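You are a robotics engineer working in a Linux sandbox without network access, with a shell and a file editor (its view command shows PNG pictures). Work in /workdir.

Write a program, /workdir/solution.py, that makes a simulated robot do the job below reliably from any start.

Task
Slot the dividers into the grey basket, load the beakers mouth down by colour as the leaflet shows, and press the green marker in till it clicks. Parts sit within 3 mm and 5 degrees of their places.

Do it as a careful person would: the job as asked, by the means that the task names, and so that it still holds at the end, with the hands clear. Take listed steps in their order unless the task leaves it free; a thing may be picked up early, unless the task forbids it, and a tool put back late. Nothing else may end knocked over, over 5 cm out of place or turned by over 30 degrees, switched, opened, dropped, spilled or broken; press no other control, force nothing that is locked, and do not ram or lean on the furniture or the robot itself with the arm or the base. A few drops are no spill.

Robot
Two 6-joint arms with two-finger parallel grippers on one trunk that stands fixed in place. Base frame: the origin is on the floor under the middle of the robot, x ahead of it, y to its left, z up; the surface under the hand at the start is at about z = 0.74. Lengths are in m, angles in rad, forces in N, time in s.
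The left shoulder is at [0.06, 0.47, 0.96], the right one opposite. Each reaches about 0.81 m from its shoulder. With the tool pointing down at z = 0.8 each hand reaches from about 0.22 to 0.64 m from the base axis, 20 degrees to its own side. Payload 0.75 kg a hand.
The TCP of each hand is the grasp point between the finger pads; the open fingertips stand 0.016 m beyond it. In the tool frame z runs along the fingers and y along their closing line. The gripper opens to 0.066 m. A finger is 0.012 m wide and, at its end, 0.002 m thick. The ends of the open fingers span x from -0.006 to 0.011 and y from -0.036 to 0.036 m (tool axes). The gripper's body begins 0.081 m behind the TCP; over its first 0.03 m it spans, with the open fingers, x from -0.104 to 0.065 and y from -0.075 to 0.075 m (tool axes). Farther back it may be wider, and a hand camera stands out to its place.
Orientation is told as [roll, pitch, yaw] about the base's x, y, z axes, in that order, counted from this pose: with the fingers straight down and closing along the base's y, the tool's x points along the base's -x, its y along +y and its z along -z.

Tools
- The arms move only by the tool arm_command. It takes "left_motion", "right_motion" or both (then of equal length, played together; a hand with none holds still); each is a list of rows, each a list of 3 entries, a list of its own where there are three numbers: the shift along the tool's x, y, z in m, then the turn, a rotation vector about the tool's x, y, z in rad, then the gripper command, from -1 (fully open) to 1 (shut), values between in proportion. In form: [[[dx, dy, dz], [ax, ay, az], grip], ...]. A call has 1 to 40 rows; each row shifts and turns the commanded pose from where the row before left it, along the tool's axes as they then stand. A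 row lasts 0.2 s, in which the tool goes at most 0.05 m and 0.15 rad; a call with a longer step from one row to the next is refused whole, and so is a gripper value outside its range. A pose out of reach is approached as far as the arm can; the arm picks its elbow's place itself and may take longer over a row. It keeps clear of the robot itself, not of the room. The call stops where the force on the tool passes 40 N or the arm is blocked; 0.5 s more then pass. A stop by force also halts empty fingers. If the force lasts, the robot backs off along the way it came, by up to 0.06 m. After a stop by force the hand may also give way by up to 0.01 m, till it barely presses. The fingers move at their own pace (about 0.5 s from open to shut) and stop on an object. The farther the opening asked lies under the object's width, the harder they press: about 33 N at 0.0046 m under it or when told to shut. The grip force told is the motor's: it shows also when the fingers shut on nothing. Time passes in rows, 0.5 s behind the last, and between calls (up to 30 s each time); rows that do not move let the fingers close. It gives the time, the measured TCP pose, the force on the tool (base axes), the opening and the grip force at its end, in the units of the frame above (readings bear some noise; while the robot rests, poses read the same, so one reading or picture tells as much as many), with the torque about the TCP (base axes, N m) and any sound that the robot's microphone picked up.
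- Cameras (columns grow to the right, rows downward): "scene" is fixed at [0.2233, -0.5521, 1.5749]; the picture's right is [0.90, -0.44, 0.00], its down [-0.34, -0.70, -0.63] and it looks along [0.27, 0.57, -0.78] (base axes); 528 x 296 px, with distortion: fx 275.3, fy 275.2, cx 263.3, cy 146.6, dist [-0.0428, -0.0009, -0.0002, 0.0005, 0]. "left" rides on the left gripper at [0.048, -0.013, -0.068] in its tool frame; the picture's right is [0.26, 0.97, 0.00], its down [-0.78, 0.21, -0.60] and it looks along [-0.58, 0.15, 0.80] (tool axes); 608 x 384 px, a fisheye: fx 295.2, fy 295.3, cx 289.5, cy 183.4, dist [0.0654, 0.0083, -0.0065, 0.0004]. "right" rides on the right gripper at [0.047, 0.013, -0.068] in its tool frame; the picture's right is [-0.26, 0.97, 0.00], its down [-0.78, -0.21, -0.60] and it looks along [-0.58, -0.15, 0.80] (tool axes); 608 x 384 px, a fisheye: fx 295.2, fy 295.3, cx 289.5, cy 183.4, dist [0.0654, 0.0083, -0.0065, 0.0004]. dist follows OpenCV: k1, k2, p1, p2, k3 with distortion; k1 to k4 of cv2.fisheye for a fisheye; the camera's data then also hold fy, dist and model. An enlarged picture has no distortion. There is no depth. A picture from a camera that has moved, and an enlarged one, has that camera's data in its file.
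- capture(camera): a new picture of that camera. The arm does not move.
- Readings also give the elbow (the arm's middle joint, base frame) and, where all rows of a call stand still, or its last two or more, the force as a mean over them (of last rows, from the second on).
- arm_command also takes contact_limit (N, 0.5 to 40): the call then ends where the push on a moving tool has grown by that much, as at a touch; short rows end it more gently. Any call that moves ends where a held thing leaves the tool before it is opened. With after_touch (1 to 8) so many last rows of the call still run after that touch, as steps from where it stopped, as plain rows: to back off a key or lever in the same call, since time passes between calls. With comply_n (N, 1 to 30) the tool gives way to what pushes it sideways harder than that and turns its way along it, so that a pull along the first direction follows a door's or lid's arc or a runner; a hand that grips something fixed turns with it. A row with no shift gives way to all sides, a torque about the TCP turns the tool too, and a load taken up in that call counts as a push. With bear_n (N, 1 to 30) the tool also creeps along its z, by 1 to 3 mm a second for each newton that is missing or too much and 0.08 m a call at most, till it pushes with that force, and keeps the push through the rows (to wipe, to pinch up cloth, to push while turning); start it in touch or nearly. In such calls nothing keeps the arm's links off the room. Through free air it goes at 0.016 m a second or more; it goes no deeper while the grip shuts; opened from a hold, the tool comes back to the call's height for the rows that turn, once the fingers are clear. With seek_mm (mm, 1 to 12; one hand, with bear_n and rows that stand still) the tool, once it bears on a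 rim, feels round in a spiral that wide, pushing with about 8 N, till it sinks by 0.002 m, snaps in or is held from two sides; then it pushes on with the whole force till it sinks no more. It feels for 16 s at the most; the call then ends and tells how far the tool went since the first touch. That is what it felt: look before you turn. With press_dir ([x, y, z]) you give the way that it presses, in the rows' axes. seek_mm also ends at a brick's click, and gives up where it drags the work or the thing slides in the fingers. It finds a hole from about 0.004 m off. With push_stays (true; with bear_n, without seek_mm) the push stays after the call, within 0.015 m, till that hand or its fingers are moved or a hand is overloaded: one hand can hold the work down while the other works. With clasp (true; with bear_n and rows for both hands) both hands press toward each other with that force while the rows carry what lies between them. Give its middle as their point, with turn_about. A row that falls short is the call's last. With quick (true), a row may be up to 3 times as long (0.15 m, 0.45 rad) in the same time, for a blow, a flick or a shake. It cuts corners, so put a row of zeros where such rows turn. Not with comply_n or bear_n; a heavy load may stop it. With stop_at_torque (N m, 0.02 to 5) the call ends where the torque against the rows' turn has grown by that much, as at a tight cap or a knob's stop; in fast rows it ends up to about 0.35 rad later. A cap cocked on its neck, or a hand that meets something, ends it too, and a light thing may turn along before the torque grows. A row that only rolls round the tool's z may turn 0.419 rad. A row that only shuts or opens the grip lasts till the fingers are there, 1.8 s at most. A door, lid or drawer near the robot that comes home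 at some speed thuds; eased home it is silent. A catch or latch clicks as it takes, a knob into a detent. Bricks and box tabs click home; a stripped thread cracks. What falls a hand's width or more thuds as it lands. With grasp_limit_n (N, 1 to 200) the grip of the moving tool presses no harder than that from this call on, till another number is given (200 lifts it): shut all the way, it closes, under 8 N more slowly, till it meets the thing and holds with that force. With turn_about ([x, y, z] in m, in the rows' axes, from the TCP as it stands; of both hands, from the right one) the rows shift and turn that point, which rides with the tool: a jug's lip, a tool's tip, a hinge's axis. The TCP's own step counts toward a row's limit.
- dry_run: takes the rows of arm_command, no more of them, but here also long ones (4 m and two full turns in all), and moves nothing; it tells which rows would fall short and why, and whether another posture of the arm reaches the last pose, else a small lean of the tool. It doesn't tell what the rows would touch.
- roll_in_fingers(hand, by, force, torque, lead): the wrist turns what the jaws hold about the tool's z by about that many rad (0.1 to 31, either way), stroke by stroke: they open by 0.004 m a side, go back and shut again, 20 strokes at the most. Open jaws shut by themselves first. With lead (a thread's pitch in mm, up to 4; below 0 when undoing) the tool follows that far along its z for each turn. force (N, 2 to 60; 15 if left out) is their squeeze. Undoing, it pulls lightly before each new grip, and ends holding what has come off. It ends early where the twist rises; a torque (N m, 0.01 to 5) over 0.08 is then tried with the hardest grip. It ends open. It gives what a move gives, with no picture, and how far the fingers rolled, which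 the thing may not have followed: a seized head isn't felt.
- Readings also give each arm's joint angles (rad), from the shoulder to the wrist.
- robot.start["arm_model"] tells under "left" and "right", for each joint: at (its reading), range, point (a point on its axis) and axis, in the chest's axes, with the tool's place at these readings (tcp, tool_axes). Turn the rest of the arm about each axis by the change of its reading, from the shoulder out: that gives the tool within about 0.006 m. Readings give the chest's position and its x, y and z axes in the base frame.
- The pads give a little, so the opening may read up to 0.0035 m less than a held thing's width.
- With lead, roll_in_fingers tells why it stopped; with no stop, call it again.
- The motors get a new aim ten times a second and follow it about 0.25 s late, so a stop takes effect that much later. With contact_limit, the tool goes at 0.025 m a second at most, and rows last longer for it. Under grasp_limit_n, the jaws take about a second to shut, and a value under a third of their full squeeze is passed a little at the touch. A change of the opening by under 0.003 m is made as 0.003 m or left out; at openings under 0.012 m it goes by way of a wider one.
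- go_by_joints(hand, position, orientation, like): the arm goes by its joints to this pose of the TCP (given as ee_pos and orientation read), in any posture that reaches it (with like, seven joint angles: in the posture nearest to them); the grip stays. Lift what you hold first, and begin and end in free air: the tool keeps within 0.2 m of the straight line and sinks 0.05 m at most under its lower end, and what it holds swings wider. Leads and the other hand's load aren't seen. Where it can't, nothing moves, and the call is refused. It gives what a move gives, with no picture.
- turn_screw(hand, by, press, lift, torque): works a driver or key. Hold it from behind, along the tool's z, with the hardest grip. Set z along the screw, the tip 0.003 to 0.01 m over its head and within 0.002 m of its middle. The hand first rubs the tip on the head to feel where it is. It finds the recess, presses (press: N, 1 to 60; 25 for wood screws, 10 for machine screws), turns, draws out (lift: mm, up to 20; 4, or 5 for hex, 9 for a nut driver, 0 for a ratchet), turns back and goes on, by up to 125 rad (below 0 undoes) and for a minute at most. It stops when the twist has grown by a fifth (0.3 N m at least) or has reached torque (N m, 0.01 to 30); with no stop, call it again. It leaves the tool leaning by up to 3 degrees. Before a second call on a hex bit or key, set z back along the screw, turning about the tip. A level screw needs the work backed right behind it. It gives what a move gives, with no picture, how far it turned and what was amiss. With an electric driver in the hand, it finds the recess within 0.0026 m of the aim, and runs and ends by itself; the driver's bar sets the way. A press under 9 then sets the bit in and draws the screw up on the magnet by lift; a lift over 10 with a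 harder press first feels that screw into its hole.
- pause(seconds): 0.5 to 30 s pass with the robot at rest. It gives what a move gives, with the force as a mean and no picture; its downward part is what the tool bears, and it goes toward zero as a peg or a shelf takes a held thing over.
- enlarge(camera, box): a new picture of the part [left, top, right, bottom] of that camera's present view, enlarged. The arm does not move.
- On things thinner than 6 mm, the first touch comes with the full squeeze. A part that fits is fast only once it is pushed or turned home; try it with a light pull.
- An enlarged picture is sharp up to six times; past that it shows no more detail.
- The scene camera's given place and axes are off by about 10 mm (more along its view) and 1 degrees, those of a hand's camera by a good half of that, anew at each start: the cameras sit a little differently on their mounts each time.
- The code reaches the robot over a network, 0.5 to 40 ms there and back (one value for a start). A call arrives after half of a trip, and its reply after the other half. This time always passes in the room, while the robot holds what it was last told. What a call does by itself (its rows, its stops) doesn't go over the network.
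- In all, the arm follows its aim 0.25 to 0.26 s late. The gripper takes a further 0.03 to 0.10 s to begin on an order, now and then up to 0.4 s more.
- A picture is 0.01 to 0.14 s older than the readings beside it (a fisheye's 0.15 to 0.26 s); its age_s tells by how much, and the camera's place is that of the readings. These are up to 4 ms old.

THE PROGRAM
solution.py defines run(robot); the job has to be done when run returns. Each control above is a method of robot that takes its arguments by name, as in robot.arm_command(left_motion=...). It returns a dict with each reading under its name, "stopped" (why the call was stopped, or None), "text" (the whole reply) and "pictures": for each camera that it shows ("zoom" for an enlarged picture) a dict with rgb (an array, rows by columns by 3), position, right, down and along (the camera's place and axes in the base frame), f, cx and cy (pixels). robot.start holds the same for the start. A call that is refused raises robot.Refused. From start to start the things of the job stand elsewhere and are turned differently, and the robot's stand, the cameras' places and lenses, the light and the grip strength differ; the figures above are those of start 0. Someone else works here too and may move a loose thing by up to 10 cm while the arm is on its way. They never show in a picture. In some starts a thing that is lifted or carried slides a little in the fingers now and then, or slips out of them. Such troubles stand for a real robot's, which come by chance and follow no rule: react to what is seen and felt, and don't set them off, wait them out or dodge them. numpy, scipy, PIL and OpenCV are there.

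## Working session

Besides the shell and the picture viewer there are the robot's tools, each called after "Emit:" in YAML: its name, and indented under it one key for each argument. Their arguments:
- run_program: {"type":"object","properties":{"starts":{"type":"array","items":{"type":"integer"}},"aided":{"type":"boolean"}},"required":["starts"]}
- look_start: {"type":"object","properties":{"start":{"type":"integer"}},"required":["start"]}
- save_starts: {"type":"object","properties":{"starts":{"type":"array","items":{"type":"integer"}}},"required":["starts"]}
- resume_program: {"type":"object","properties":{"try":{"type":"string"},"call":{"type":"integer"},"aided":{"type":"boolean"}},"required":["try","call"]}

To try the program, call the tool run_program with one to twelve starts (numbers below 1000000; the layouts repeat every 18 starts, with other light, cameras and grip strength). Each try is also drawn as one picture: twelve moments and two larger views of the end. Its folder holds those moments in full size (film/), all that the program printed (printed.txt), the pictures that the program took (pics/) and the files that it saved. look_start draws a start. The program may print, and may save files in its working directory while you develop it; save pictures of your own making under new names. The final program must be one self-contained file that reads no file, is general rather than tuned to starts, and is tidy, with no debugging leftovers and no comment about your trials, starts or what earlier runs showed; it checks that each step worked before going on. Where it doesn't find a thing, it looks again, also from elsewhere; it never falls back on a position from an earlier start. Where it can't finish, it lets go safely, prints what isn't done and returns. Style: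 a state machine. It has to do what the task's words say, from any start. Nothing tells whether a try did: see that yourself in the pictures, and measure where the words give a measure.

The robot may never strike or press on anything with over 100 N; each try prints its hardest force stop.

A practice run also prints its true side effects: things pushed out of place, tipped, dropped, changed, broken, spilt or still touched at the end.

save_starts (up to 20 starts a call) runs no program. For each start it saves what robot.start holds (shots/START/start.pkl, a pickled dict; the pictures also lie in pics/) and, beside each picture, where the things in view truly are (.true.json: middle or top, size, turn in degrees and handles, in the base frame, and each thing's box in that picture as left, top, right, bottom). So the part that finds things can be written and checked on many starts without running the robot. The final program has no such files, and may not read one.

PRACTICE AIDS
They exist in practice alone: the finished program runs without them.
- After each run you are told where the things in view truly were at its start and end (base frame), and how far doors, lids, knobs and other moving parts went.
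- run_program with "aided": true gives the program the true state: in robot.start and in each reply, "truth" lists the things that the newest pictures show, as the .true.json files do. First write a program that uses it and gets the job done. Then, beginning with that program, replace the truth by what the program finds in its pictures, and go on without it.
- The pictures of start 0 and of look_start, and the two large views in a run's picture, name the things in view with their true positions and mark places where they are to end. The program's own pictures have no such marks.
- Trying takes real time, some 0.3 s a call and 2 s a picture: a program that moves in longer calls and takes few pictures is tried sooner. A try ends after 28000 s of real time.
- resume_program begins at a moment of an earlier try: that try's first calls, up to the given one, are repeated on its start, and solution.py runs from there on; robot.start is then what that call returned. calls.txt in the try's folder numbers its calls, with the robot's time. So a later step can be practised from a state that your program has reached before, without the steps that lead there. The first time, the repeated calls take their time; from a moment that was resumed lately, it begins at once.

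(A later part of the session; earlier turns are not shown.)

```bash
cd /workdir; for d in runs/025_start*; do echo == $d; grep -E "press|touch|push|socket|TROUBLE|placed|move" $d/say.txt | cut -c1-170; done | head -220
```

```text
== runs/025_start109
 139.8   socket 0.00 0 [ 0. -0.  0.]
 146.8   socket 0.00 0 [0. 0. 0.]
 150.8   socket 0.00 0 [-0.  0.  0.]
 174.3 move left basket from [461.15  16.05 740.  ] to [431.45  45.74 740.  ]  tilt 0.00
 203.2 move left green marker from [347.25 249.61 754.  ] to [552.19  77.03 792.  ] final tilt -0.30
 298.9 press 0 cost 0.6 lean 0.25 [0.07 1.12 1.85] 0.023667780558844553 [0.01]
 316.3   socket 0.87 183 [-0.1   0.08  5.02]
 325.7   touch [ 0.35 -0.07 -1.53 -2.43  0.25  1.06] [-0.03 -0.08]
 327.2   push 3 [ 1.26 -1.06 -1.24 -4.87 -4.49  1.06] [-2.4, 2.4, 4.2]
 328.8   push 3 [ 1.29 -0.98 -1.24 -4.87 -4.49  1.06] [-3.0, 2.4, 3.7]
 330.3   push 3 [ 1.47 -1.19 -1.23 -7.85 -7.14  1.38] [-6.9, 6.0, 3.0]
 331.8   push 3 [ 0.88 -0.78 -1.43 -7.78 -7.16  1.74] [-7.6, 6.4, 3.2]
 333.3   push 6 [  0.21  -0.34  -1.28 -12.55  -6.08   4.24] [-7.0, 5.5, 9.3]
 334.9   push 9 [  1.18  -1.39   2.05 -17.09  -9.82   5.64] [-3.0, 1.9, 10.4]
 336.4   push 9 [  0.77  -0.83   3.48 -19.21  -9.03   5.7 ] [-5.7, 3.9, 11.6]
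 341.2   socket 0.86 188 [0.13 0.11 0.3 ]
 341.2 placed green marker [0] [0. 0. 0.]
== runs/025_start111
 132.0   socket 0.38 24 [-0.12 -0.01 -6.08]
 139.4   socket 0.00 0 [0. 0. 0.]
 143.3   socket 0.18 14 [-0.08 -0.08 -0.97]
 159.7 move left basket from [471.88  12.54 740.  ] to [401.17  83.25 740.  ]  tilt 0.00
 189.3 move left green marker from [294.5  253.06 754.  ] to [515.24  28.43 792.  ] final tilt -0.30
 243.4 press 1 cost 1.1 lean 0.45 [ 0.07  0.91 -1.73] 0.018313227204877824 [0.01]
 268.6   socket 0.85 133 [0.29 0.39 4.71]
 277.9   touch [-0.44 -0.49 -2.35 -4.4   3.63 -0.15] [-0.15  0.27]
 279.5   push 3 [-0.04  0.18 -1.02  0.93 -0.89 -0.43] [5.3, 4.2, 10.6]
 281.0   push 3 [ 0.08  0.13 -1.01  2.25  0.64 -0.39] [4.6, 3.5, 9.0]
 282.5   push 6 [ 0.8   1.88 -0.09  8.25 -4.51 -2.66] [3.7, 2.8, 13.9]
 284.0   push 6 [ 1.    2.08 -0.19  8.26 -4.51 -2.63] [-6.5, -5.8, 8.8]
 285.6   push 6 [ 0.77  1.82 -0.18 11.3  -7.11 -2.91] [-7.1, -7.8, 8.8]
 287.1   push 6 [-0.22  0.23 -0.38 11.29 -7.13 -3.14] [-6.9, -7.0, 10.0]
 288.6   push 9 [  0.67   1.33   3.56  18.83 -12.16  -3.32] [0.2, 0.3, 12.3]
 293.4   socket 0.82 127 [-0.12  0.13  0.07]
 293.4 placed green marker [0] [-0.  0.  0.]
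== runs/025_start73
 137.8   socket 0.10 12 [-0.13 -0.1  -2.36]
 145.1   socket 0.00 0 [-0.  0. -0.]
 148.9   socket 0.14 10 [-0.01  0.25 -3.97]
 155.5   socket 0.00 0 [-0.  0. -0.]
 179.4   socket 0.00 0 [ 0. -0. -0.]
 179.4 move left basket from [460.81  16.04 740.  ] to [431.11  45.74 740.  ]  tilt 0.00
 203.8 move left basket from [432.79  41.16 740.  ] to [431.11  45.74 740.  ]  tilt 0.00
 224.3 move left green marker from [348.86 247.75 754.  ] to [553.57  61.02 792.  ] final tilt -0.40
 294.5 press 0 cost 0.8 lean 0.30 [0.12 1.09 1.98] 0.021600690847223936 [0.01]
 311.8   socket 0.85 161 [-0.07  0.02  6.46]
 323.6   touch [-1.06  0.   -1.05  1.21  5.5   0.78] [-0.   -0.05]
 325.1   push 3 [ 0.7  -1.51 -0.91 -6.95 -3.78  1.23] [0.0, 0.3, 3.1]
 326.6   push 3 [ 0.6  -1.66 -0.81 -6.94 -3.75  1.19] [-0.2, 1.8, 3.3]
 328.1   push 3 [ 0.5  -1.76 -0.71 -6.92 -3.74  1.17] [-0.3, 0.4, 4.4]
 329.6   push 3 [ 0.64 -1.87 -0.8  -8.56 -4.89  1.34] [-5.7, 5.7, 1.2]
 331.1   push 3 [-0.04 -1.06 -0.91 -8.5  -4.94  1.85] [-6.0, 4.8, 1.9]
 332.6   push 6 [  0.22  -1.43  -0.35 -18.48  -3.37   0.89] [-0.5, 1.1, 8.6]
 334.1   push 6 [  0.2   -1.34  -0.23 -19.09  -2.57   0.83] [-4.9, 4.2, 8.3]
 335.6   push 6 [ -0.14  -0.66  -0.32 -18.17  -0.79  -1.11] [-5.9, 6.2, 6.4]
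 337.1   push 9 [ -0.31  -0.57   0.79 -22.01  -6.01  -2.39] [-1.2, 1.7, 11.0]
 338.6   push 12 [ -0.09  -0.91   4.91 -25.27  -8.12  -0.88] [2.8, -0.9, 12.7]
 343.3   socket 0.86 173 [0.28 0.3  0.37]
 343.3 placed green marker [0] [0. 0. 0.]
== runs/025_start75
 135.3   socket 0.06 7 [-0.04  0.01 -1.57]
 142.1   socket 0.00 0 [ 0. -0.  0.]
 146.0   socket 0.08 6 [-0.12  0.02 -2.45]
 169.5 move left basket from [472.05  12.9  740.  ] to [401.34  83.61 740.  ]  tilt 0.00
 198.3 move left green marker from [297.04 250.54 754.  ] to [511.72  32.72 792.  ] final tilt 0.25
 254.8 press 0 cost 1.0 lean 0.25 [0.05 1.11 1.39] 0.025246483298908218 [0.01]
 275.2   socket 0.87 189 [0.15 0.47 4.78]
 281.7   touch [-0.76  0.28 -1.17  1.47  1.78  2.44] [-0.23  0.21]
 283.2   push 3 [ 0.23 -0.51 -0.47  2.37  1.13 -1.37] [4.8, -3.9, 10.7]
 284.7   push 3 [ 1.   -1.51 -0.53 -2.3  -2.81 -0.55] [-4.9, 4.8, 2.8]
 286.2   push 3 [ 1.13 -1.56 -0.51 -4.22 -5.09 -1.67] [-4.3, 5.6, 2.8]
 287.8   push 3 [-0.56  0.3  -1.13 -5.73 -3.75 -3.01] [-6.9, 6.4, 4.7]
 289.3   push 6 [  0.02  -0.53  -0.67  -5.88 -10.15  -5.05] [-1.8, 2.9, 9.7]
 290.8   push 9 [  1.27  -1.6    3.19 -10.36 -15.53  -4.99] [2.1, -0.5, 12.4]
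 295.5   socket 0.90 195 [0.21 0.81 0.87]
 295.5 placed green marker [0] [0. 0. 0.]
== runs/025_start87
 134.4   socket 0.02 2 [-0.04 -0.01 -1.69]
 141.5   socket 0.00 0 [ 0. -0.  0.]
 145.3   socket 0.08 6 [-0.02 -0.07 -0.86]
 151.8   socket 0.46 32 [-0.13 -0.66 -4.32]
 168.9   socket 0.00 0 [-0.02  0.   -0.35]
 168.9 move left basket from [524.11  77.15 740.  ] to [459.44 103.93 740.  ]  tilt 0.00
 197.6 move left green marker from [368.87 271.54 754.  ] to [458.17 -17.79 792.  ] final tilt -0.25
 254.5 press 1 cost 0.0 lean 0.15 [ 0.08  1.23 -1.04] 0.025466265700077595 [0.01]
 274.1   socket 0.82 124 [-0.24 -0.    4.91]
 282.8   touch [-0.   -1.65 -1.52 -3.76 -2.14  0.54] [-0.16  0.  ]
 284.4   push 3 [  2.02   0.06  -2.33   1.48 -10.64   1.71] [-5.9, -6.6, -0.5]
 285.9   push 3 [  2.08   0.06  -2.33   1.49 -10.64   1.75] [-2.1, -3.0, 0.6]
 287.4   push 3 [  1.27   0.46  -2.63   1.62 -10.68   1.93] [-6.6, -6.2, -1.1]
 289.0   push 3 [  0.67   0.06  -3.12   1.68 -10.62   2.38] [-5.9, -7.3, 0.0]
 290.5   push 6 [  1.52   0.23  -0.59   4.16 -13.77   3.05] [-2.0, -0.7, 6.3]
 292.1   push 6 [  1.62   0.23  -0.59   4.15 -13.77   3.02] [-5.9, -6.8, 4.6]
 293.6   push 6 [  1.32  -0.07  -0.59   4.17 -13.73   3.22] [-6.7, -7.2, 6.6]
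 295.2   push 6 [  0.4   -0.11  -0.71   3.54 -12.05   1.34] [-6.6, -6.0, 6.5]
 296.7   push 9 [  1.1    0.15   3.21   5.43 -24.69   1.33] [-5.2, -4.7, 8.1]
 298.2   push 12 [ -0.1   -0.41   4.67   0.57 -19.41   0.62] [-3.3, -3.2, 13.3]
 303.1   socket 0.68 82 [-0.07  0.02 -0.7 ]
 303.1 placed green marker [0] [-0.  0. -0.]
== runs/025_start89
 143.6   socket 0.00 0 [-0. -0. -0.]
 151.1   socket 0.00 0 [-0. -0. -0.]
 154.8   socket 0.00 0 [-0. -0. -0.]
 168.9 move left green marker from [279.82 204.88 754.  ] to [387.03 -82.88 792.  ] final tilt -0.35
 243.1 press 1 cost -0.3 lean 0.00 [ 0.    1.13 -0.46] 0.08970318421415435 [0.01]
 261.3   socket 0.81 165 [-0.02  0.52  4.65]
 267.8   touch [-0.73 -0.42 -0.78  0.88  0.19 -1.01] [0.   0.33]
 269.3   push 3 [-1.04 -0.02 -0.58  0.87  0.24 -0.97] [0.7, -0.6, 6.8]
 270.8   push 3 [-1.02  0.07 -0.47  2.79 -0.29 -1.05] [1.6, 0.8, 7.7]
 272.3   push 6 [-0.8   0.84  0.72 -1.38  3.07  0.47] [3.6, 4.1, 12.2]
 273.8   push 9 [-0.17  0.92  0.61 -1.87  1.11  1.52] [1.0, 1.2, 13.6]
 275.4   push 12 [ 1.19  0.79  4.01  2.56 -2.14  1.65] [1.8, 0.5, 13.0]
 280.3   socket 0.80 136 [-0.49  0.23 -0.32]
 280.3 placed green marker [0] [-0.  0. -0.]
== runs/025_start91
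 149.0   socket 0.00 0 [ 0. -0. -0.]
 156.6   socket 0.00 0 [ 0. -0. -0.]
 160.6   socket 0.00 0 [ 0. -0. -0.]
 176.4 move left basket from [459.94  14.79 740.  ] to [430.25  44.49 740.  ]  tilt 0.00
 204.2 move left green marker from [348.14 247.4  754.  ] to [554.43  59.2  792.  ] final tilt -0.35
 275.1 press 0 cost 0.9 lean 0.30 [0.12 1.1  1.98] 0.019600813550097018 [0.01]
 302.0   socket 0.88 178 [ 0.26 -0.1   6.45]
 306.8   touch [ 0.02  0.09 -1.16 -0.75  0.94 -0.84] [0.04 0.17]
 308.3   push 3 [-0.24 -0.07 -0.31 -3.35  5.32  3.78] [1.9, -0.8, 7.1]
 309.9   push 3 [ 0.41 -0.92 -0.12 -5.37  1.57  5.87] [-3.7, 3.4, 4.1]
 311.4   push 6 [  1.13  -1.67   0.93 -11.19  -2.39   6.  ] [-3.8, 2.4, 5.3]
 312.9   push 6 [  1.41  -1.71   1.08 -16.37  -3.51   8.32] [-6.0, 4.6, 8.0]
 314.4   push 6 [ -0.22  -0.31   0.89 -15.81  -0.87   8.07] [-7.5, 6.0, 8.8]
 315.9   push 9 [ -0.    -0.32   1.4  -17.88  -1.    11.06] [-1.6, 1.2, 12.6]
 317.4   push 12 [  0.86  -1.07   4.33 -21.56  -4.61  10.6 ] [-1.4, 2.3, 13.4]
 319.0   push 12 [  0.46  -0.92   5.47 -24.43  -4.19   9.7 ] [-3.9, 3.3, 15.5]
 323.8   socket 0.97 112 [ 0.04  0.21 -0.  ]
 323.8 placed green marker [0] [ 0.  0. -0.]
== runs/025_start92
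 138.3   socket 0.00 0 [-0.  0.  0.]
 145.6   socket 0.09 7 [-0.1  -0.11 -2.44]
 149.6   socket 0.00 0 [-0. -0.  0.]
 154.3   socket 0.00 0 [-0. -0.  0.]
 177.8   socket 0.07 9 [-0.03 -0.08  1.57]
 177.8 move left green marker from [359.16 321.44 754.  ] to [434.6  -36.69 792.  ] final tilt -0.25
 233.3 press 1 cost -0.2 lean 0.05 [ 0.05  1.32 -0.47] 0.030369201372703047 [0.01]
 251.4   socket 0.80 141 [0.28 0.04 4.08]
 262.4   touch [-0.85 -1.27 -0.53 -2.02  3.9  -0.84] [ 0.18 -0.01]
 263.9   push 3 [-0.56 -1.83 -0.16 -6.37 -0.01  0.87] [4.7, 5.3, 8.1]
 265.4   push 3 [-0.   -1.82 -0.15 -6.94 -2.05 -1.26] [5.4, 6.6, 9.7]
 267.0   push 3 [ 0.39 -1.72 -0.05 -6.96 -2.04 -1.34] [5.0, 7.7, 8.4]
 268.5   push 3 [ 0.66 -1.05  0.05 -8.32  0.41 -1.62] [6.1, 9.1, 8.7]
 270.0   push 3 [ 0.66 -0.95  0.05 -8.33  0.4  -1.64] [5.2, 7.4, 8.0]
 271.6   push 6 [ 1.49  0.04 -0.14 -8.89 -1.79 -4.91] [-1.2, 0.4, 4.4]
 273.1   push 6 [ 2.38  1.26 -0.09 -3.63 -8.58 -3.73] [-4.0, -3.2, 5.9]
 274.6   push 6 [  1.52   0.64  -0.02   0.64 -11.87  -3.13] [-6.1, -4.8, 6.3]
 276.1   push 6 [  1.33   0.4    0.    -1.28 -11.32  -3.24] [-5.8, -5.0, 6.4]
 277.7   push 6 [  0.87  -0.06   0.1    0.09 -13.8   -2.96] [-6.5, -5.2, 7.4]
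 279.2   push 9 [ -1.14  -0.09   0.47  -5.98 -10.17  -5.28] [-0.2, 2.4, 13.7]
 280.7   push 12 [  0.37   0.55   4.47  -5.62 -15.55  -3.89] [0.1, 2.8, 12.0]
 285.8   socket 0.83 139 [-0.07 -0.07 -0.28]
 285.8 placed green marker [0] [-0. -0. -0.]
== runs/025_start93
 132.8   socket 0.10 7 [-0.08 -0.03 -3.5 ]
 139.8   socket 0.00 0 [-0.  0. -0.]
 143.5   socket 0.18 22 [-0.59 -1.08  0.55]
 166.7 move left basket from [471.84  13.1  740.  ] to [401.13  83.81 740.  ]  tilt 0.00
 200.3 move left green marker from [295.09 252.31 754.  ] to [513.58  32.73 792.  ] final tilt 0.25
 256.8 press 0 cost 1.0 lean 0.25 [0.05 1.12 1.38] 0.023940936893848574 [0.01]
 277.4   socket 0.89 186 [0.07 0.07 6.56]
 283.9   touch [-0.32  0.49 -0.89  1.99  2.98 -1.28] [-0.02  0.06]
 285.4   push 3 [ 1.19 -0.74  0.3  -3.55 -6.73 -1.5 ] [-3.9, 3.6, 2.4]
 286.9   push 3 [ 1.21 -0.89  0.4  -3.55 -6.74 -1.49] [1.8, -3.3, 6.8]
 288.5   push 3 [ 1.2  -0.67  0.38 -2.25 -5.21 -1.41] [-3.8, 3.9, 4.7]
 290.0   push 3 [ 1.12 -0.5   0.3  -3.55 -6.73 -1.53] [-6.9, 6.2, 3.6]
 291.5   push 3 [ 0.93 -0.29  0.2  -3.61 -6.73  0.42] [-7.1, 6.1, 3.0]
 293.0   push 6 [  0.59  -0.63   0.44  -3.88 -11.7   -1.72] [-3.7, 3.6, 9.2]
 294.5   push 9 [  0.44  -0.33   1.87  -9.26 -15.    -2.  ] [-4.7, 5.6, 13.5]
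 296.1   push 12 [  0.7   -0.81   5.22  -7.51 -19.13  -1.79] [2.5, -2.7, 15.1]
 301.0   socket 0.90 191 [0.26 0.62 0.78]
 301.0 placed green marker [0] [0. 0. 0.]
== runs/025_start95
 131.6   socket 0.00 0 [ 0.  0. -0.]
 139.2   socket 0.00 0 [0. 0. 0.]
 143.0   socket 0.00 0 [0. 0. 0.]
 158.8 move left green marker from [305.52 183.85 754.  ] to [480.7 159.2 792. ] final tilt 0.00
 210.0 press 0 cost -0.3 lean 0.00 [0.   1.17 0.37] 0.07450427671737558 [0.01]
 222.3   socket 0.87 176 [-0.16  0.05  5.04]
 232.9   touch [ 0.87 -0.26 -0.88 -0.02  0.79  0.27] [ 0.11 -0.01]
 234.4   push 3 [ 0.88 -0.36 -0.88 -0.02  0.8   0.26] [1.1, -0.8, 5.4]
 236.0   push 3 [ 0.87 -0.35 -0.88 -0.03  0.8   0.24] [1.0, -0.2, 5.0]
 237.5   push 6 [ 1.59 -1.01 -0.62 -2.23 -5.15  0.61] [-3.7, 2.9, 6.7]
 239.0   push 6 [ 1.37 -0.85 -0.5  -3.28 -3.46  0.61] [0.3, -0.6, 9.3]
 240.5   push 6 [ 1.17 -0.75 -0.5  -3.35 -3.57 -1.33] [-3.9, 2.6, 6.4]
 242.0   push 6 [-0.07 -0.45 -0.4  -2.28 -2.94  0.78] [-5.1, 4.6, 7.3]
 243.6   push 9 [-1.01 -0.94  0.27 -3.81 -6.28 -1.85] [-3.6, 2.9, 11.8]
 245.1   push 9 [-1.21 -0.74  0.46 -3.8  -6.29 -1.82] [-6.7, 6.1, 13.4]
 246.6   push 9 [-1.21 -0.74  0.46 -3.8  -6.29 -1.82] [0.8, 2.3, 15.5]
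 248.1   push 9 [-1.11 -0.84  0.66 -3.82 -6.27 -1.88] [0.1, 1.5, 16.0]
 249.6   push 9 [-0.91 -1.04  0.87 -3.85 -6.25 -1.98] [2.4, -0.1, 16.3]
 251.1   push 9 [ 1.65  0.7   3.67 -4.85 -5.5  -1.64] [1.4, -0.1, 9.3]
 256.0   socket 0.87 171 [0.71 0.35 0.13]
 256.0 placed green marker [0] [0. 0. 0.]
```

```bash
cd /workdir; cat src/p5*.py; cat dev/t_plan.py
```

```text
# ----------------------------------------------------------------------------------------------
# Planning
# ----------------------------------------------------------------------------------------------

# A finger's cross-sections in the tool's frame: z, its span along x and how far it stands out from the pad.
FINGER_SECTIONS = ((0.016, -0.004, 0.008, 0.0025), (0.002, -0.007, 0.011, 0.008), (-0.012, -0.011, 0.015, 0.014),
                   (-0.025, -0.016, 0.023, 0.019), (-0.037, -0.020, 0.027, 0.024), (-0.06, -0.026, 0.022, 0.03))
HAND_BODY = np.array([(x, y, z) for x, z in ((0.055, -0.063), (0.065, -0.077)) for y in np.linspace(-0.04, 0.04, 5)]
                     + [(x, y, -0.081) for x in (-0.033, 0, 0.033) for y in np.linspace(-0.075, 0.075, 7)]
                     + [(x, y, -0.097) for x in (-0.104, -0.07) for y in (-0.028, 0, 0.028)])
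WRIST = np.vstack([0.048 * heading(np.arange(8) * np.pi / 4) + z * UP for z in (-0.125, -0.16, -0.195)])
TALLEST = TABLE + FLOOR + BEAKER_PROFILE[-1][1]
RELAY_COST = 3.0
SLANT_GRASPS = ((0.072, np.arange(20) * 0.1), (0.05, np.arange(7, 22) * 0.1), (0.03, np.arange(12, 32, 2) * 0.1))
BASKET_LEEWAY = (0.042, 0.42)


class Seat:
    """The place of one part, in the basket's frame."""

    def __init__(self, name, T):
        self.name, self.T = name, T

    def error(self, part, basket):
        """How far the part's middle is from its place here, and by what angle it is turned from that."""
        T = inverse(basket.T @ self.T) @ part.T
        spin = 0 if isinstance(part, Round) else wrap(yaw_of(T), np.pi)
        return np.linalg.norm(apply(T, part.middle) - part.middle), np.hypot(lean_of(T), spin)

    def holds(self, part, basket):
        """Whether a part sits here; the margin kept for errors of measuring shrinks each time that it is set anew."""
        tolerance = min(0.0019 + 0.0002 * part.settings, 0.0029), 0.06
        return part.name == self.name and not part.unfinished and all(np.less(self.error(part, basket), tolerance))


SEATS = ([Seat('black divider', flat_pose(0, k * CELL_PITCH[1], 0, FLOOR)) for k in (0.5, -0.5)]
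         + [Seat('white divider', flat_pose(k * CELL_PITCH[0], 0, np.pi / 2, FLOOR)) for k in (0.5, -0.5)]
         + [Seat(colour + ' beaker', flat_pose(*(CELL_PITCH * [column, row]), 0, FLOOR))
            for colour, row in (('blue', 1), ('yellow', 0), ('red', -1)) for column in (-1, 0, 1)]
         + [Seat('green marker', shift(SOCKET))])


class Move:
    """One carry: the tool's pose in the part's frame, and the part's poses where it is taken and where it goes.

    It ends in a seat or on the table, and is final if the part is to stay there.
    """

    def __init__(self, arm, part, grasp, start, end, seat=None, final=False):
        self.arm, self.part, self.grasp, self.start, self.end = arm, part, grasp, start, end
        self.seat, self.final, self.opening, self.width = seat, final, part.opening, part.width
        if isinstance(part, Round):
            self.width = 2 * part.radius(apply(grasp, PINCH)[2])


def hand_points(gap):
    fingers = [(x, side * (gap / 2 + y), z) for z, back, front, thick in FINGER_SECTIONS
               for x in np.linspace(back, front, 3) for y in (thick / 6, thick / 2, thick) for side in (-1, 1)]
    return np.vstack([fingers, HAND_BODY, WRIST])


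def hand_room(poses, gap, obstacles):
    """How far the hand stays from the table and the obstacles at each of some poses."""
    points = apply_each(poses, hand_points(gap))
    room = points[..., 2] - TABLE
    for part in obstacles:
        corners = part.corners(0.025)
        near = np.all((points > corners.min(0)) & (points < corners.max(0)), -1)
        room[near] = np.minimum(room[near], part.clearance(points[near]))
    return room.min(1)


def shortfall(value, wanted):
    return np.maximum(1 - value / wanted, 0) ** 2


def stance_costs(arm, poses, gap, obstacles, spare=0.0):
    """How awkward it is to work at each of an array of tool poses: more so after mishaps there, infinitely if impossible."""
    slack = np.minimum(arm.chain.slack(poses) - spare, arm.chain.slack(shift(0, 0, 0.055) @ poses))
    roll, bend, spin = arm.chain.posture(poses)
    tilt = np.arccos(np.clip(-poses[..., 2, 2], -1, 1))
    possible, room = (slack >= 0) & (tilt < 1.02), np.zeros(slack.shape)
    room[possible] = hand_room(poses[possible], gap, obstacles)
    cost = ((tilt / 0.5) ** 2 + 0.1 * spin ** 2 + 0.5 * roll ** 2 + shortfall(bend, 0.8)
            + 0.8 * shortfall(slack, 0.025) + 1.5 * shortfall(slack, 0.008) + 3 * shortfall(room, 0.012))
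    for mishap in arm.mishaps:
        cost += np.linalg.norm((poses - mishap) / [1, 1, 1, 0.1], axis=(-2, -1)) < 0.3
    return np.where(room > 0.0025, cost, np.inf)


class Stances:
    """The best way for an arm to hold a part at a pose, for each of some grasps."""

    def __init__(self, arm, part, T, obstacles, grasps=None, spare=0.0):
        self.arm, self.part = arm, part
        self.grasps = np.array([tool_pose(part.pinch, 0, tilt) for tilt in part.tilts] if grasps is None else grasps)
        turned = np.array([T @ turn(angle) for angle in part.turns])
        costs = stance_costs(arm, turned @ self.grasps[:, None], part.opening, [p for p in obstacles if p is not part], spare)
        self.cost, self.poses = costs.min(1), turned[costs.argmin(1)]

    def cost_to(self, end):
        return np.min(self.cost + end.cost)

    def move_to(self, end, seat, final):
        k = np.argmin(self.cost + end.cost)
        return Move(self.arm, self.part, self.grasps[k], self.poses[k], end.poses[k], seat, final)


def needed_tilt(arm, points):
    """About how far the hand must be tilted to reach some points."""
    distance = np.linalg.norm((points - arm.chain.shoulder)[..., :2], axis=-1)
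    return np.arcsin(np.clip((distance - 0.582) / WRIST_TO_TCP, 0, 1))


@functools.cache
def seat_grasps(seat):
    """Tool poses in the basket's frame that hold a divider in its seat, or the marker beside the loaded beakers."""
    kind = Divider if 'divider' in seat.name else Marker
    poses = np.array([seat.T @ turn(angle) @ tool_pose(kind.pinch, 0, tilt) for tilt in kind.tilts for angle in kind.turns])
    basket = shift(TABLE * UP)
    load = [Beaker('red', basket @ other.T) for other in SEATS if 'beaker' in other.name and kind is Marker]
    return poses[hand_room(basket @ poses, kind.opening, load + [Basket(basket)]) > 0.003]


def wall_grasps():
    """Tool poses in the basket's frame, and openings, that pinch the top of a wall or the boss."""
    x, y = BASKET_HALF - WALL / 2
    spots = ([(side * x, along, np.pi / 2, 0.024) for side in (-1, 1) for along in (-0.07, 0, 0.07)]
             + [(along, side * y, 0, 0.024) for side in (-1, 1) for along in (-0.075, 0.075)]
             + [(0, y, 0, 0.024), (0, SOCKET[1] - 0.002, np.pi / 2, 0.048)])
    return [(np.array([tool_pose(np.array([x, y, RIM - 0.008]), yaw + back, tilt)
                       for back in (0, np.pi) for tilt in np.arange(-2, 7) * 0.1]), gap) for x, y, yaw, gap in spots]


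class Planner:
    """Chooses which hand takes which part where, and where the basket should stand for that."""

    def __init__(self, scene):
        self.scene = scene

    def stances(self, arm, part, T, grasps=None):
        spare = 0.006 if isinstance(part, Marker) else 0.0
        return Stances(arm, part, T, self.scene.parts, grasps, spare)

    def takes(self, arm, part):
        """Ways to take a part where it is; a divider just out of reach is taken with a slight lean."""
        T = part.T
        stances = self.stances(arm, part, T)
        if isinstance(part, Divider) and stances.cost.min() > 3:
            side = np.sign(apply(inverse(T), arm.chain.shoulder)[1])
            for lean in np.arange(1, 10) * 0.03:
                leant = self.stances(arm, part, T @ about(part.pinch, pose(rot([-side * lean, 0, 0]))))
                better = leant.cost + 20 * lean < stances.cost
                stances.cost[better], stances.poses[better] = leant.cost[better] + 20 * lean, leant.poses[better]
        return stances

    def stops(self, beaker, count):
        """Places to stand a beaker for a while: empty cells and spots on the bare table. Pairs of pose and seat."""
        scene = self.scene
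        cells = [(scene.basket.T @ seat.T, seat) for seat in SEATS if 'beaker' in seat.name]
        trodden = np.array(scene.trodden)[:, 1]
        grid = np.array([(x, y, TABLE + 0.01) for x in np.arange(0.24, 0.5, 0.02)
                         for y in np.arange(trodden.min(), trodden.max() + 0.01, 0.02)])
        room = np.min([other.clearance(grid) for other in scene.parts if other is not beaker], 0)
        score = np.linalg.norm(grid[:, :2] - [0.33, 0], axis=1) + 0.3 * shortfall(room, 0.09)
        score[(room < 0.055) | (scene.inset(grid) < 0.05)] = np.inf
        spots = best_apart(np.array([flat_pose(x, y, 0) for x, y, _ in grid]), -score, count, 0.035)
        return [cell for cell in cells if not scene.occupant(cell[0], beaker)] + [(T, None) for T in spots]

    def next_move(self, parts, seats):
        """The first carry of the easiest way to bring parts to seats, with a stop on the way if need be."""
        scene, sample = self.scene, parts[0]
        takes = {(arm, part): self.takes(arm, part) for arm in scene.arms for part in parts}
        puts = {(arm, part, seat): self.stances(arm, part, scene.basket.T @ seat.T)
                for arm in scene.arms for part in parts for seat in seats}
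        stops = [({arm: Stances(arm, sample, T, scene.parts) for arm in scene.arms}, cell)
                 for T, cell in (self.stops(None, 6) if isinstance(sample, Beaker) else [])]

        def best_way(part, seat):
            ways = [(takes[arm, part].cost_to(puts[arm, part, seat]), takes[arm, part], puts[arm, part, seat], seat, True)
                    for arm in scene.arms]
            ways += [(RELAY_COST + takes[first, part].cost_to(stop[first]) + stop[second].cost_to(puts[second, part, seat]),
                      takes[first, part], stop[first], cell, False)
                     for stop, cell in stops for first, second in itertools.product(scene.arms, repeat=2) if cell is not seat]
            cost, take, *rest = min(ways, key=lambda way: way[0])
            return cost, take.move_to(*rest)

        def urgency(pair):
            part, seat = pair
            return part.settings > 0 and ways[pair][1].final, not ways[pair][1].final, self.depth(seat)

        ways = {(part, seat): best_way(part, seat) for part in parts for seat in seats}
        count = min(len(parts), len(seats))
        pairings = [list(zip(some, chosen)) for some in itertools.permutations(parts, count)
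                    for chosen in itertools.combinations(seats, count)]
        pairs = min(pairings, key=lambda pairs: sum(min(ways[pair][0], 100) for pair in pairs))
        possible = [pair for pair in pairs if np.isfinite(ways[pair][0])
                    and not (isinstance(sample, Beaker) and scene.occupant(ways[pair][1].end, pair[0]))]
        return ways[max(possible, key=urgency)][1] if possible else None

    def slant_stances(self, arm, beaker, T):
        """Ways to hold a beaker at a pose, at any angle to its axis, from which the open hand can rise past it."""
        grasps = [tool_pose(height * UP, 0, tilt) @ shift(0.004 * UP)
                  for height, tilts in SLANT_GRASPS for tilt in np.r_[tilts, -tilts]]
        passed = [Beaker(beaker.colour, shift(-depth * UP) @ T) for depth in (0, 0.015, 0.03, 0.045)]
        return Stances(arm, beaker, T, self.scene.parts + passed, grasps)

    def righting_move(self, beaker):
        """The first carry of the easiest way to stand a fallen beaker up; it may have to be laid another way round first."""
        arms, spots = self.scene.arms, [T for T, cell in self.stops(beaker, 6) if not cell]
        stands = [self.slant_stances(arm, beaker, T) for arm in arms for T in spots]

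        def cheapest(takes, puts):
            ways = [(take.cost_to(put), take, put) for take in takes for put in puts if take.arm is put.arm]
            return min(ways, key=lambda way: way[0], default=(np.inf, None, None))

        takes = [self.slant_stances(arm, beaker, beaker.T) for arm in arms]
        ways = [cheapest(takes, stands)]
        for spot, angle in itertools.product(spots[:3], np.arange(12) * np.pi / 6) if ways[0][0] > 12 else ():
            laid = [self.slant_stances(arm, beaker, spot @ turn(angle) @ beaker.on_its_side) for arm in arms]
            cost, take, put = cheapest(takes, laid)
            ways.append((cost + RELAY_COST + cheapest(laid, stands)[0], take, put))
        cost, take, put = min(ways, key=lambda way: way[0])
        say('righting %.1f direct %.1f' % (cost, ways[0][0]))
        return take.move_to(put, None, False) if np.isfinite(cost) else None

    def press_move(self, marker):
        """The easiest stance that has the shut fingers' edge flat on the seated marker and little twist on the forearm."""
        seat, others = self.scene.basket.T @ SEATS[-1].T, [part for part in self.scene.parts if part is not marker]
        grasps = np.array([turn(yaw) @ shift(marker.height * UP) @ pose(rot([lean, 0, 0]) @ TOOL_DOWN)
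                           @ shift(-FINGERTIP - [0, np.clip(0.04 * lean, -0.002, 0.002), 0])
                           for yaw in marker.turns for lean in np.arange(-12, 13) * 0.05])
        facing_away = 0.3 * grasps[:, 1, 0]
        costs = np.array([stance_costs(arm, seat @ grasps, 0, others, 0.006) + 6 * arm.chain.posture(seat @ grasps)[0] ** 2
                          + facing_away for arm in self.scene.arms])
        side, k = np.unravel_index(costs.argmin(), costs.shape)
        say('press', side, 'cost %.1f lean %.2f' % (costs.min(), lean_of(grasps[k] @ pose(TOOL_DOWN))), np.array(self.scene.arms[side].chain.posture(seat @ grasps[k])), self.scene.arms[side].chain.slack(seat @ grasps[k]), hand_room((seat @ grasps[k])[None], 0, others))
        return Move(self.scene.arms[side], marker, grasps[k], seat, seat, SEATS[-1], True) if np.isfinite(costs.min()) else None

    def berth(self, arm, T, liked):
        """The pose T for the part in a hand, turned the way that suits the hand, or None if no way will do."""
        part, grasp = arm.load, inverse(arm.hold)
        obstacles = [other for other in self.scene.parts if other is not part]
        nearest = max((T @ turn(angle) for angle in part.turns), key=lambda turned: turned[:3, 0] @ liked[:3, 0])
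        tool = nearest @ grasp
        if arm.chain.slack(tool) > -part.overreach and hand_room(tool[None], part.opening, obstacles)[0] > -0.002:
            return nearest
        stances = Stances(arm, part, T, obstacles, [grasp])
        return stances.poses[0] if np.isfinite(stances.cost[0]) else None

    def move_on(self, arm, seats):
        """Where the part that a hand holds can go: to one of the seats, or else to a stop. A divider may be tipped for it."""
        scene, part = self.scene, arm.load
        tips = np.arange(-8, 9) * 0.06 if isinstance(part, Divider) else np.zeros(1)
        grasps = [inverse(arm.hold) @ about(PINCH, pose(rot([0, tip, 0]))) for tip in tips]
        places = [(scene.basket.T @ seat.T, seat, True) for seat in sorted(seats, key=self.depth, reverse=True)
                  if seat.name == part.name]
        if isinstance(part, Beaker):
            places = [place for place in places if not scene.occupant(place[0], part)]
            places += [(T, cell, False) for T, cell in self.stops(part, 25)]
        for T, *rest in places:
            stances = Stances(arm, part, T, scene.parts, grasps)
            k = np.argmin(stances.cost + 0.5 * (tips != 0) + np.abs(tips))
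            if np.isfinite(stances.cost[k]):
                return Move(arm, part, stances.grasps[k], part.T, stances.poses[k], *rest)
        return None

    def depth(self, seat):
        """How far a seat lies from the nearer shoulder; the far ones are filled first."""
        return min(np.linalg.norm(apply(self.scene.basket.T, seat.T[:3, 3]) - arm.chain.shoulder) for arm in self.scene.arms)

    def strains(self, baskets, seats):
        """How hard the seats are to reach with the basket at each of some poses; above 1 it is better moved."""
        left, worst = self.scene.left.chain, np.zeros(len(baskets))
        for seat in seats:
            if 'beaker' in seat.name:
                strain = np.min([needed_tilt(arm, (baskets @ seat.T)[:, :3, 3]) for arm in self.scene.arms], 0) / 0.55
            else:
                poses = baskets[:, None] @ seat_grasps(seat)
                slack = np.minimum(left.slack(poses) - 0.008, left.slack(shift(0, 0, 0.055) @ poses) - 0.002)
                tilt = np.arccos(np.clip(-poses[..., 2, 2], -1, 1))
                strain = np.where(slack > 0, tilt / 0.5 + 0.5 * shortfall(slack, 0.015), 3 - 5 * np.maximum(slack, -0.2)).min(1)
            worst = np.maximum(worst, strain)
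        return worst

    def basket_move(self, seats, least):
        """A drag that brings the seats into easier reach, if their strain is above least and there is one."""
        start, home = self.scene.basket.T, self.scene.basket_home
        now = self.strains(start[None], seats)[0]
        if now <= least:
            return None
        shifts = [(0, 0)] + list(itertools.product((0.022, BASKET_LEEWAY[0], 0.07, 0.1, 0.14), np.arange(16) * np.pi / 8))
        ways = np.array([(*way, angle) for way in shifts for angle in np.arange(-6, 7) * BASKET_LEEWAY[1] / 4])
        goals = np.array([shift(length * heading(way)) @ home @ turn(angle) for length, way, angle in ways])
        beyond = np.maximum(ways[:, 0] / BASKET_LEEWAY[0], np.abs(ways[:, 2]) / BASKET_LEEWAY[1])
        moves = inverse(start) @ goals
        costs = (np.maximum(self.strains(goals, seats), 0.6) + 2 * np.linalg.norm(moves[:, :2, 3], axis=1)
                 + 0.3 * np.abs(moves[:, 1, 0]) + (beyond > 1.01) * (0.8 + 0.2 * beyond))
        costs[np.linalg.norm(moves[:, :2, 3], axis=1) + 0.12 * np.abs(moves[:, 1, 0]) < 0.008] = np.inf
        for k in np.argsort(costs)[:np.sum(costs < now - 0.1)]:
            move = self.clear_way(goals[k]) and self.drag_to(goals[k])
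            if move:
                return move
        return None

    def clear_way(self, goal):
        """Whether the basket can slide to a pose without meeting anything, going farther back or overhanging."""
        scene, start = self.scene, self.scene.basket.T
        outline = Edges()
        outline.rectangle([0, 0, 0.01], [BASKET_HALF[0], 0, 0], [0, BASKET_HALF[1], 0], 0.02, UP)
        outline = np.vstack([outline.point, box_corners([[*-BASKET_HALF, 0.01], [*BASKET_HALF, 0.01]]), box_corners(BOSS)])
        points = np.array([apply(between(start, goal, share), outline) for share in np.linspace(0, 1, 5)])
        inset = scene.inset(points).min(1)
        if points[..., 0].max() > points[0, :, 0].max() + 0.002 or inset.min() < min(0, inset[0] - 0.001):
            return False
        for part in scene.parts:
            if part is not scene.basket and not scene.in_basket(part):
                room = part.clearance(points).min(1) - (0.022 if isinstance(part, Marker) else 0)
                if room.min() < min(0.012, room[0] - 0.001):
                    return False
        return True

    def drag_to(self, goal):
        scene, best, lowest = self.scene, None, np.inf
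        outside = [part for part in scene.parts if part is not scene.basket and not scene.in_basket(part)]
        inside = [part for part in scene.parts if scene.in_basket(part)]
        for arm, (grasps, gap) in itertools.product([arm for arm in scene.arms if not arm.holds], wall_grasps()):
            costs = (stance_costs(arm, scene.basket.T @ grasps, gap, outside + inside, 0.005)
                     + stance_costs(arm, goal @ grasps, gap, outside, 0.005))
            spins = [arm.chain.posture(T @ grasps)[2] for T in (scene.basket.T, goal)]
            costs[np.abs(spins[0] - spins[1]) > 2] = np.inf
            if costs.min() < lowest:
                best, lowest = Move(arm, scene.basket, grasps[costs.argmin()], scene.basket.T, goal), costs.min()
                best.opening, best.width = gap, gap - 0.0175
        return best
from lib import *
from lay import truth_of
class A:
    holds=False; mishaps=[]
    def __init__(s,st,side): s.side=side; s.chain=Chain(st['arm_model'][side],np.array(st['chest position']))
class Sc(Scene):
    def __init__(s): s.stand=None; s.things=[]
    def is_held(s,p): return False
lines = np.array([flat_pose(x, 0, yaw) for x in np.arange(0.1, 0.4, 0.004) for yaw in np.arange(-20, 21) * 0.01])
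for s in (map(int,sys.argv[1:]) if len(sys.argv)>1 else range(18)):
    st=pickle.load(open(f'/workdir/shots/{s}/start.pkl','rb')); sc=Sc(); sc.arms=sc.left,sc.right=A(st,'left'),A(st,'right'); t0=time.time()
    for t in truth_of(s):
        n=t['name']
        if 'basket' in n: sc.basket=p=Basket(true_basket(t))
        elif n.endswith('divider'): p=Divider(n.split()[1],flat_pose(*t['centre'][:2],np.radians(t['yaw']),TABLE+0.006))
        elif n.endswith('beaker'): p=Beaker(n.split()[0],flat_pose(*t['centre'][:2],0))
        elif n=='green marker': p=Marker(flat_pose(*t['centre'][:2],0,TABLE+0.014))
        else: continue
        if p is not getattr(sc,'basket',None): sc.things.append(p)
    v=View(st['pictures']['scene']); L=brink_lengths(v,lines); sc.front=lines[L.argmax()]; sc.trodden=[p.place for p in sc.things if isinstance(p,Round)]
    ins=np.min([sc.inset(p.corners()).min() for p in sc.parts if not isinstance(p,Beaker)])
    sc.basket_home=sc.basket.T.copy(); pl=Planner(sc); todo=list(SEATS); done=set(); out=['F%.0f/%.0f/%.2f/%.0f'%(sc.front[0,3]*1e3,np.degrees(yaw_of(sc.front)),L.max(),ins*1e3)]; phase=None
    while todo and len(out)<40:
        name=todo[0].name; kind='divider' in name
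        if kind!=phase:
            phase=kind; seats=[x for x in todo if ('divider' in x.name)==kind]; a=pl.strains(sc.basket.T[None],seats)[0]; m=pl.basket_move(seats,1.0)
            if m:
                D=m.end@inverse(sc.basket.T)
                for p in [p for p in sc.parts if sc.in_basket(p)]: p.T=D@p.T
                sc.basket.T=m.end; out.append('[%.1f>%.1f %s %.0fmm %.0fd]'%(a,pl.strains(m.end[None],seats)[0],m.arm.side[0],1e3*np.linalg.norm(m.end[:3,3]-sc.basket_home[:3,3]),np.degrees(wrap(yaw_of(m.end)-yaw_of(sc.basket_home)))))
            else: out.append('[%.1f]'%a)
        parts=[p for p in sc.parts if p.name==name and p not in done]
        if not parts: out.append('unseen'); todo=[x for x in todo if x.name!=name]; continue
        m=pl.next_move(parts,[x for x in todo if x.name==name])
        if not m: out.append('FAIL-'+name[:3]); todo=[x for x in todo if x.name!=name]; continue
        out.append('%s%s%d%s'%('' if m.final else '^' if m.seat else '~',m.arm.side[0].upper(),round(np.degrees(np.arcsin(m.grasp[0,2]))),'' if lean_of(m.start)<0.01 else '(lean%.0f)'%np.degrees(lean_of(m.start))))
        m.part.T=m.end; m.part.handled=True
        if m.final: todo.remove(m.seat); done.add(m.part)
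    print(s,' '.join(out),'%.0fs'%(time.time()-t0))
```

```bash
cd /workdir; for d in runs/024_start* runs/022_start* runs/021_start*; do echo == $d $(grep -E "move (left|right) basket" $d/say.txt | cut -c1-110 | tr '\n' '|'); done
```

```text
== runs/024_start66
== runs/024_start67
== runs/024_start68 173.4 move left basket from [516.06 -30.95 740. ] to [466.56 18.54 740. ] tilt 0.00|
== runs/024_start69 160.9 move left basket from [524.66 76.97 740. ] to [485.85 93.04 740. ] tilt 0.00| 510.0 move left basket from [489.5 89.58 740. ] to [459.98 103.76 740. ] tilt 0.00|
== runs/024_start70 189.1 move right basket from [480.71 32.43 740. ] to [465.15 47.99 740. ] tilt 0.00|
== runs/024_start71
== runs/024_start72 200.7 move left basket from [472.66 62.18 740. ] to [452.33 70.59 740. ] tilt 0.00|
== runs/024_start73 173.4 move right basket from [461.02 16.06 740. ] to [440.69 24.48 740. ] tilt 0.00| 470.4 move left basket from [447.14 18.95 740. ] to [431.32 45.76 740. ] tilt 0.00|
== runs/024_start74
== runs/024_start75 174.1 move right basket from [471.09 12.18 740. ] to [441.4 41.88 740. ] tilt 0.00| 525.1 move left basket from [439.4 54.61 740. ] to [408.81 85.98 740. ] tilt 0.00|
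== runs/024_start76
== runs/024_start77 192.2 move left basket from [503.4 36.66 740. ] to [473.7 66.36 740. ] tilt 0.00|
== runs/022_start54 186.6 move left basket from [472.95 61.89 740. ] to [464.53 82.22 740. ] tilt 0.00|
== runs/022_start55 168.8 move right basket from [461.12 15.81 740. ] to [445.56 31.37 740. ] tilt 0.00| 478.0 move left basket from [450.26 23.46 740. ] to [431.42 45.51 740. ] tilt 0.00| 514.3 move left basket from [434.42 41.93 740. ] to [431.42 45.51 740. ] tilt 0.00|
== runs/022_start56
== runs/022_start58
== runs/022_start61 173.2 move left basket from [533.68 41.29 740. ] to [503.98 70.99 740. ] tilt 0.00| 485.8 move left basket from [500.2 68.27 740. ] to [491.68 41.29 740. ] tilt 0.00|
== runs/022_start62
== runs/021_start38
== runs/021_start43 195.8 move left basket from [533.55 40.64 740. ] to [503.86 70.34 740. ] tilt 0.00| 582.8 move left basket from [503.03 61.28 740. ] to [491.55 40.64 740. ] tilt 0.00|
== runs/021_start45 165.5 move left basket from [525.32 32.04 740. ] to [495.62 61.74 740. ] tilt 0.00|
== runs/021_start46 176.6 move left basket from [552.45 47.22 740. ] to [522.75 76.92 740. ] tilt 0.00|
== runs/021_start47 178.0 move right basket from [520.8 -4.84 740. ] to [491.1 24.86 740. ] tilt 0.00| 207.7 move left basket from [496.25 19.31 740. ] to [491.1 24.86 740. ] tilt 0.00|
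== runs/021_start48
== runs/021_start49
== runs/021_start50 187.5 move left basket from [516.22 -26.36 740. ] to [486.52 3.34 740. ] tilt 0.00| 358.5 move right basket from [488.02 4.29 740. ] to [477.42 -10.29 740. ] tilt 0.00|
== runs/021_start51 166.1 move left basket from [523.34 77.91 740. ] to [484.53 93.98 740. ] tilt 0.00| 508.4 move left basket from [442.44 61.07 740. ] to [442.2 102.53 740. ] tilt 0.00|
== runs/021_start52 156.8 move right basket from [481.19 31.92 740. ] to [465.64 47.48 740. ] tilt 0.00|
== runs/021_start53
```

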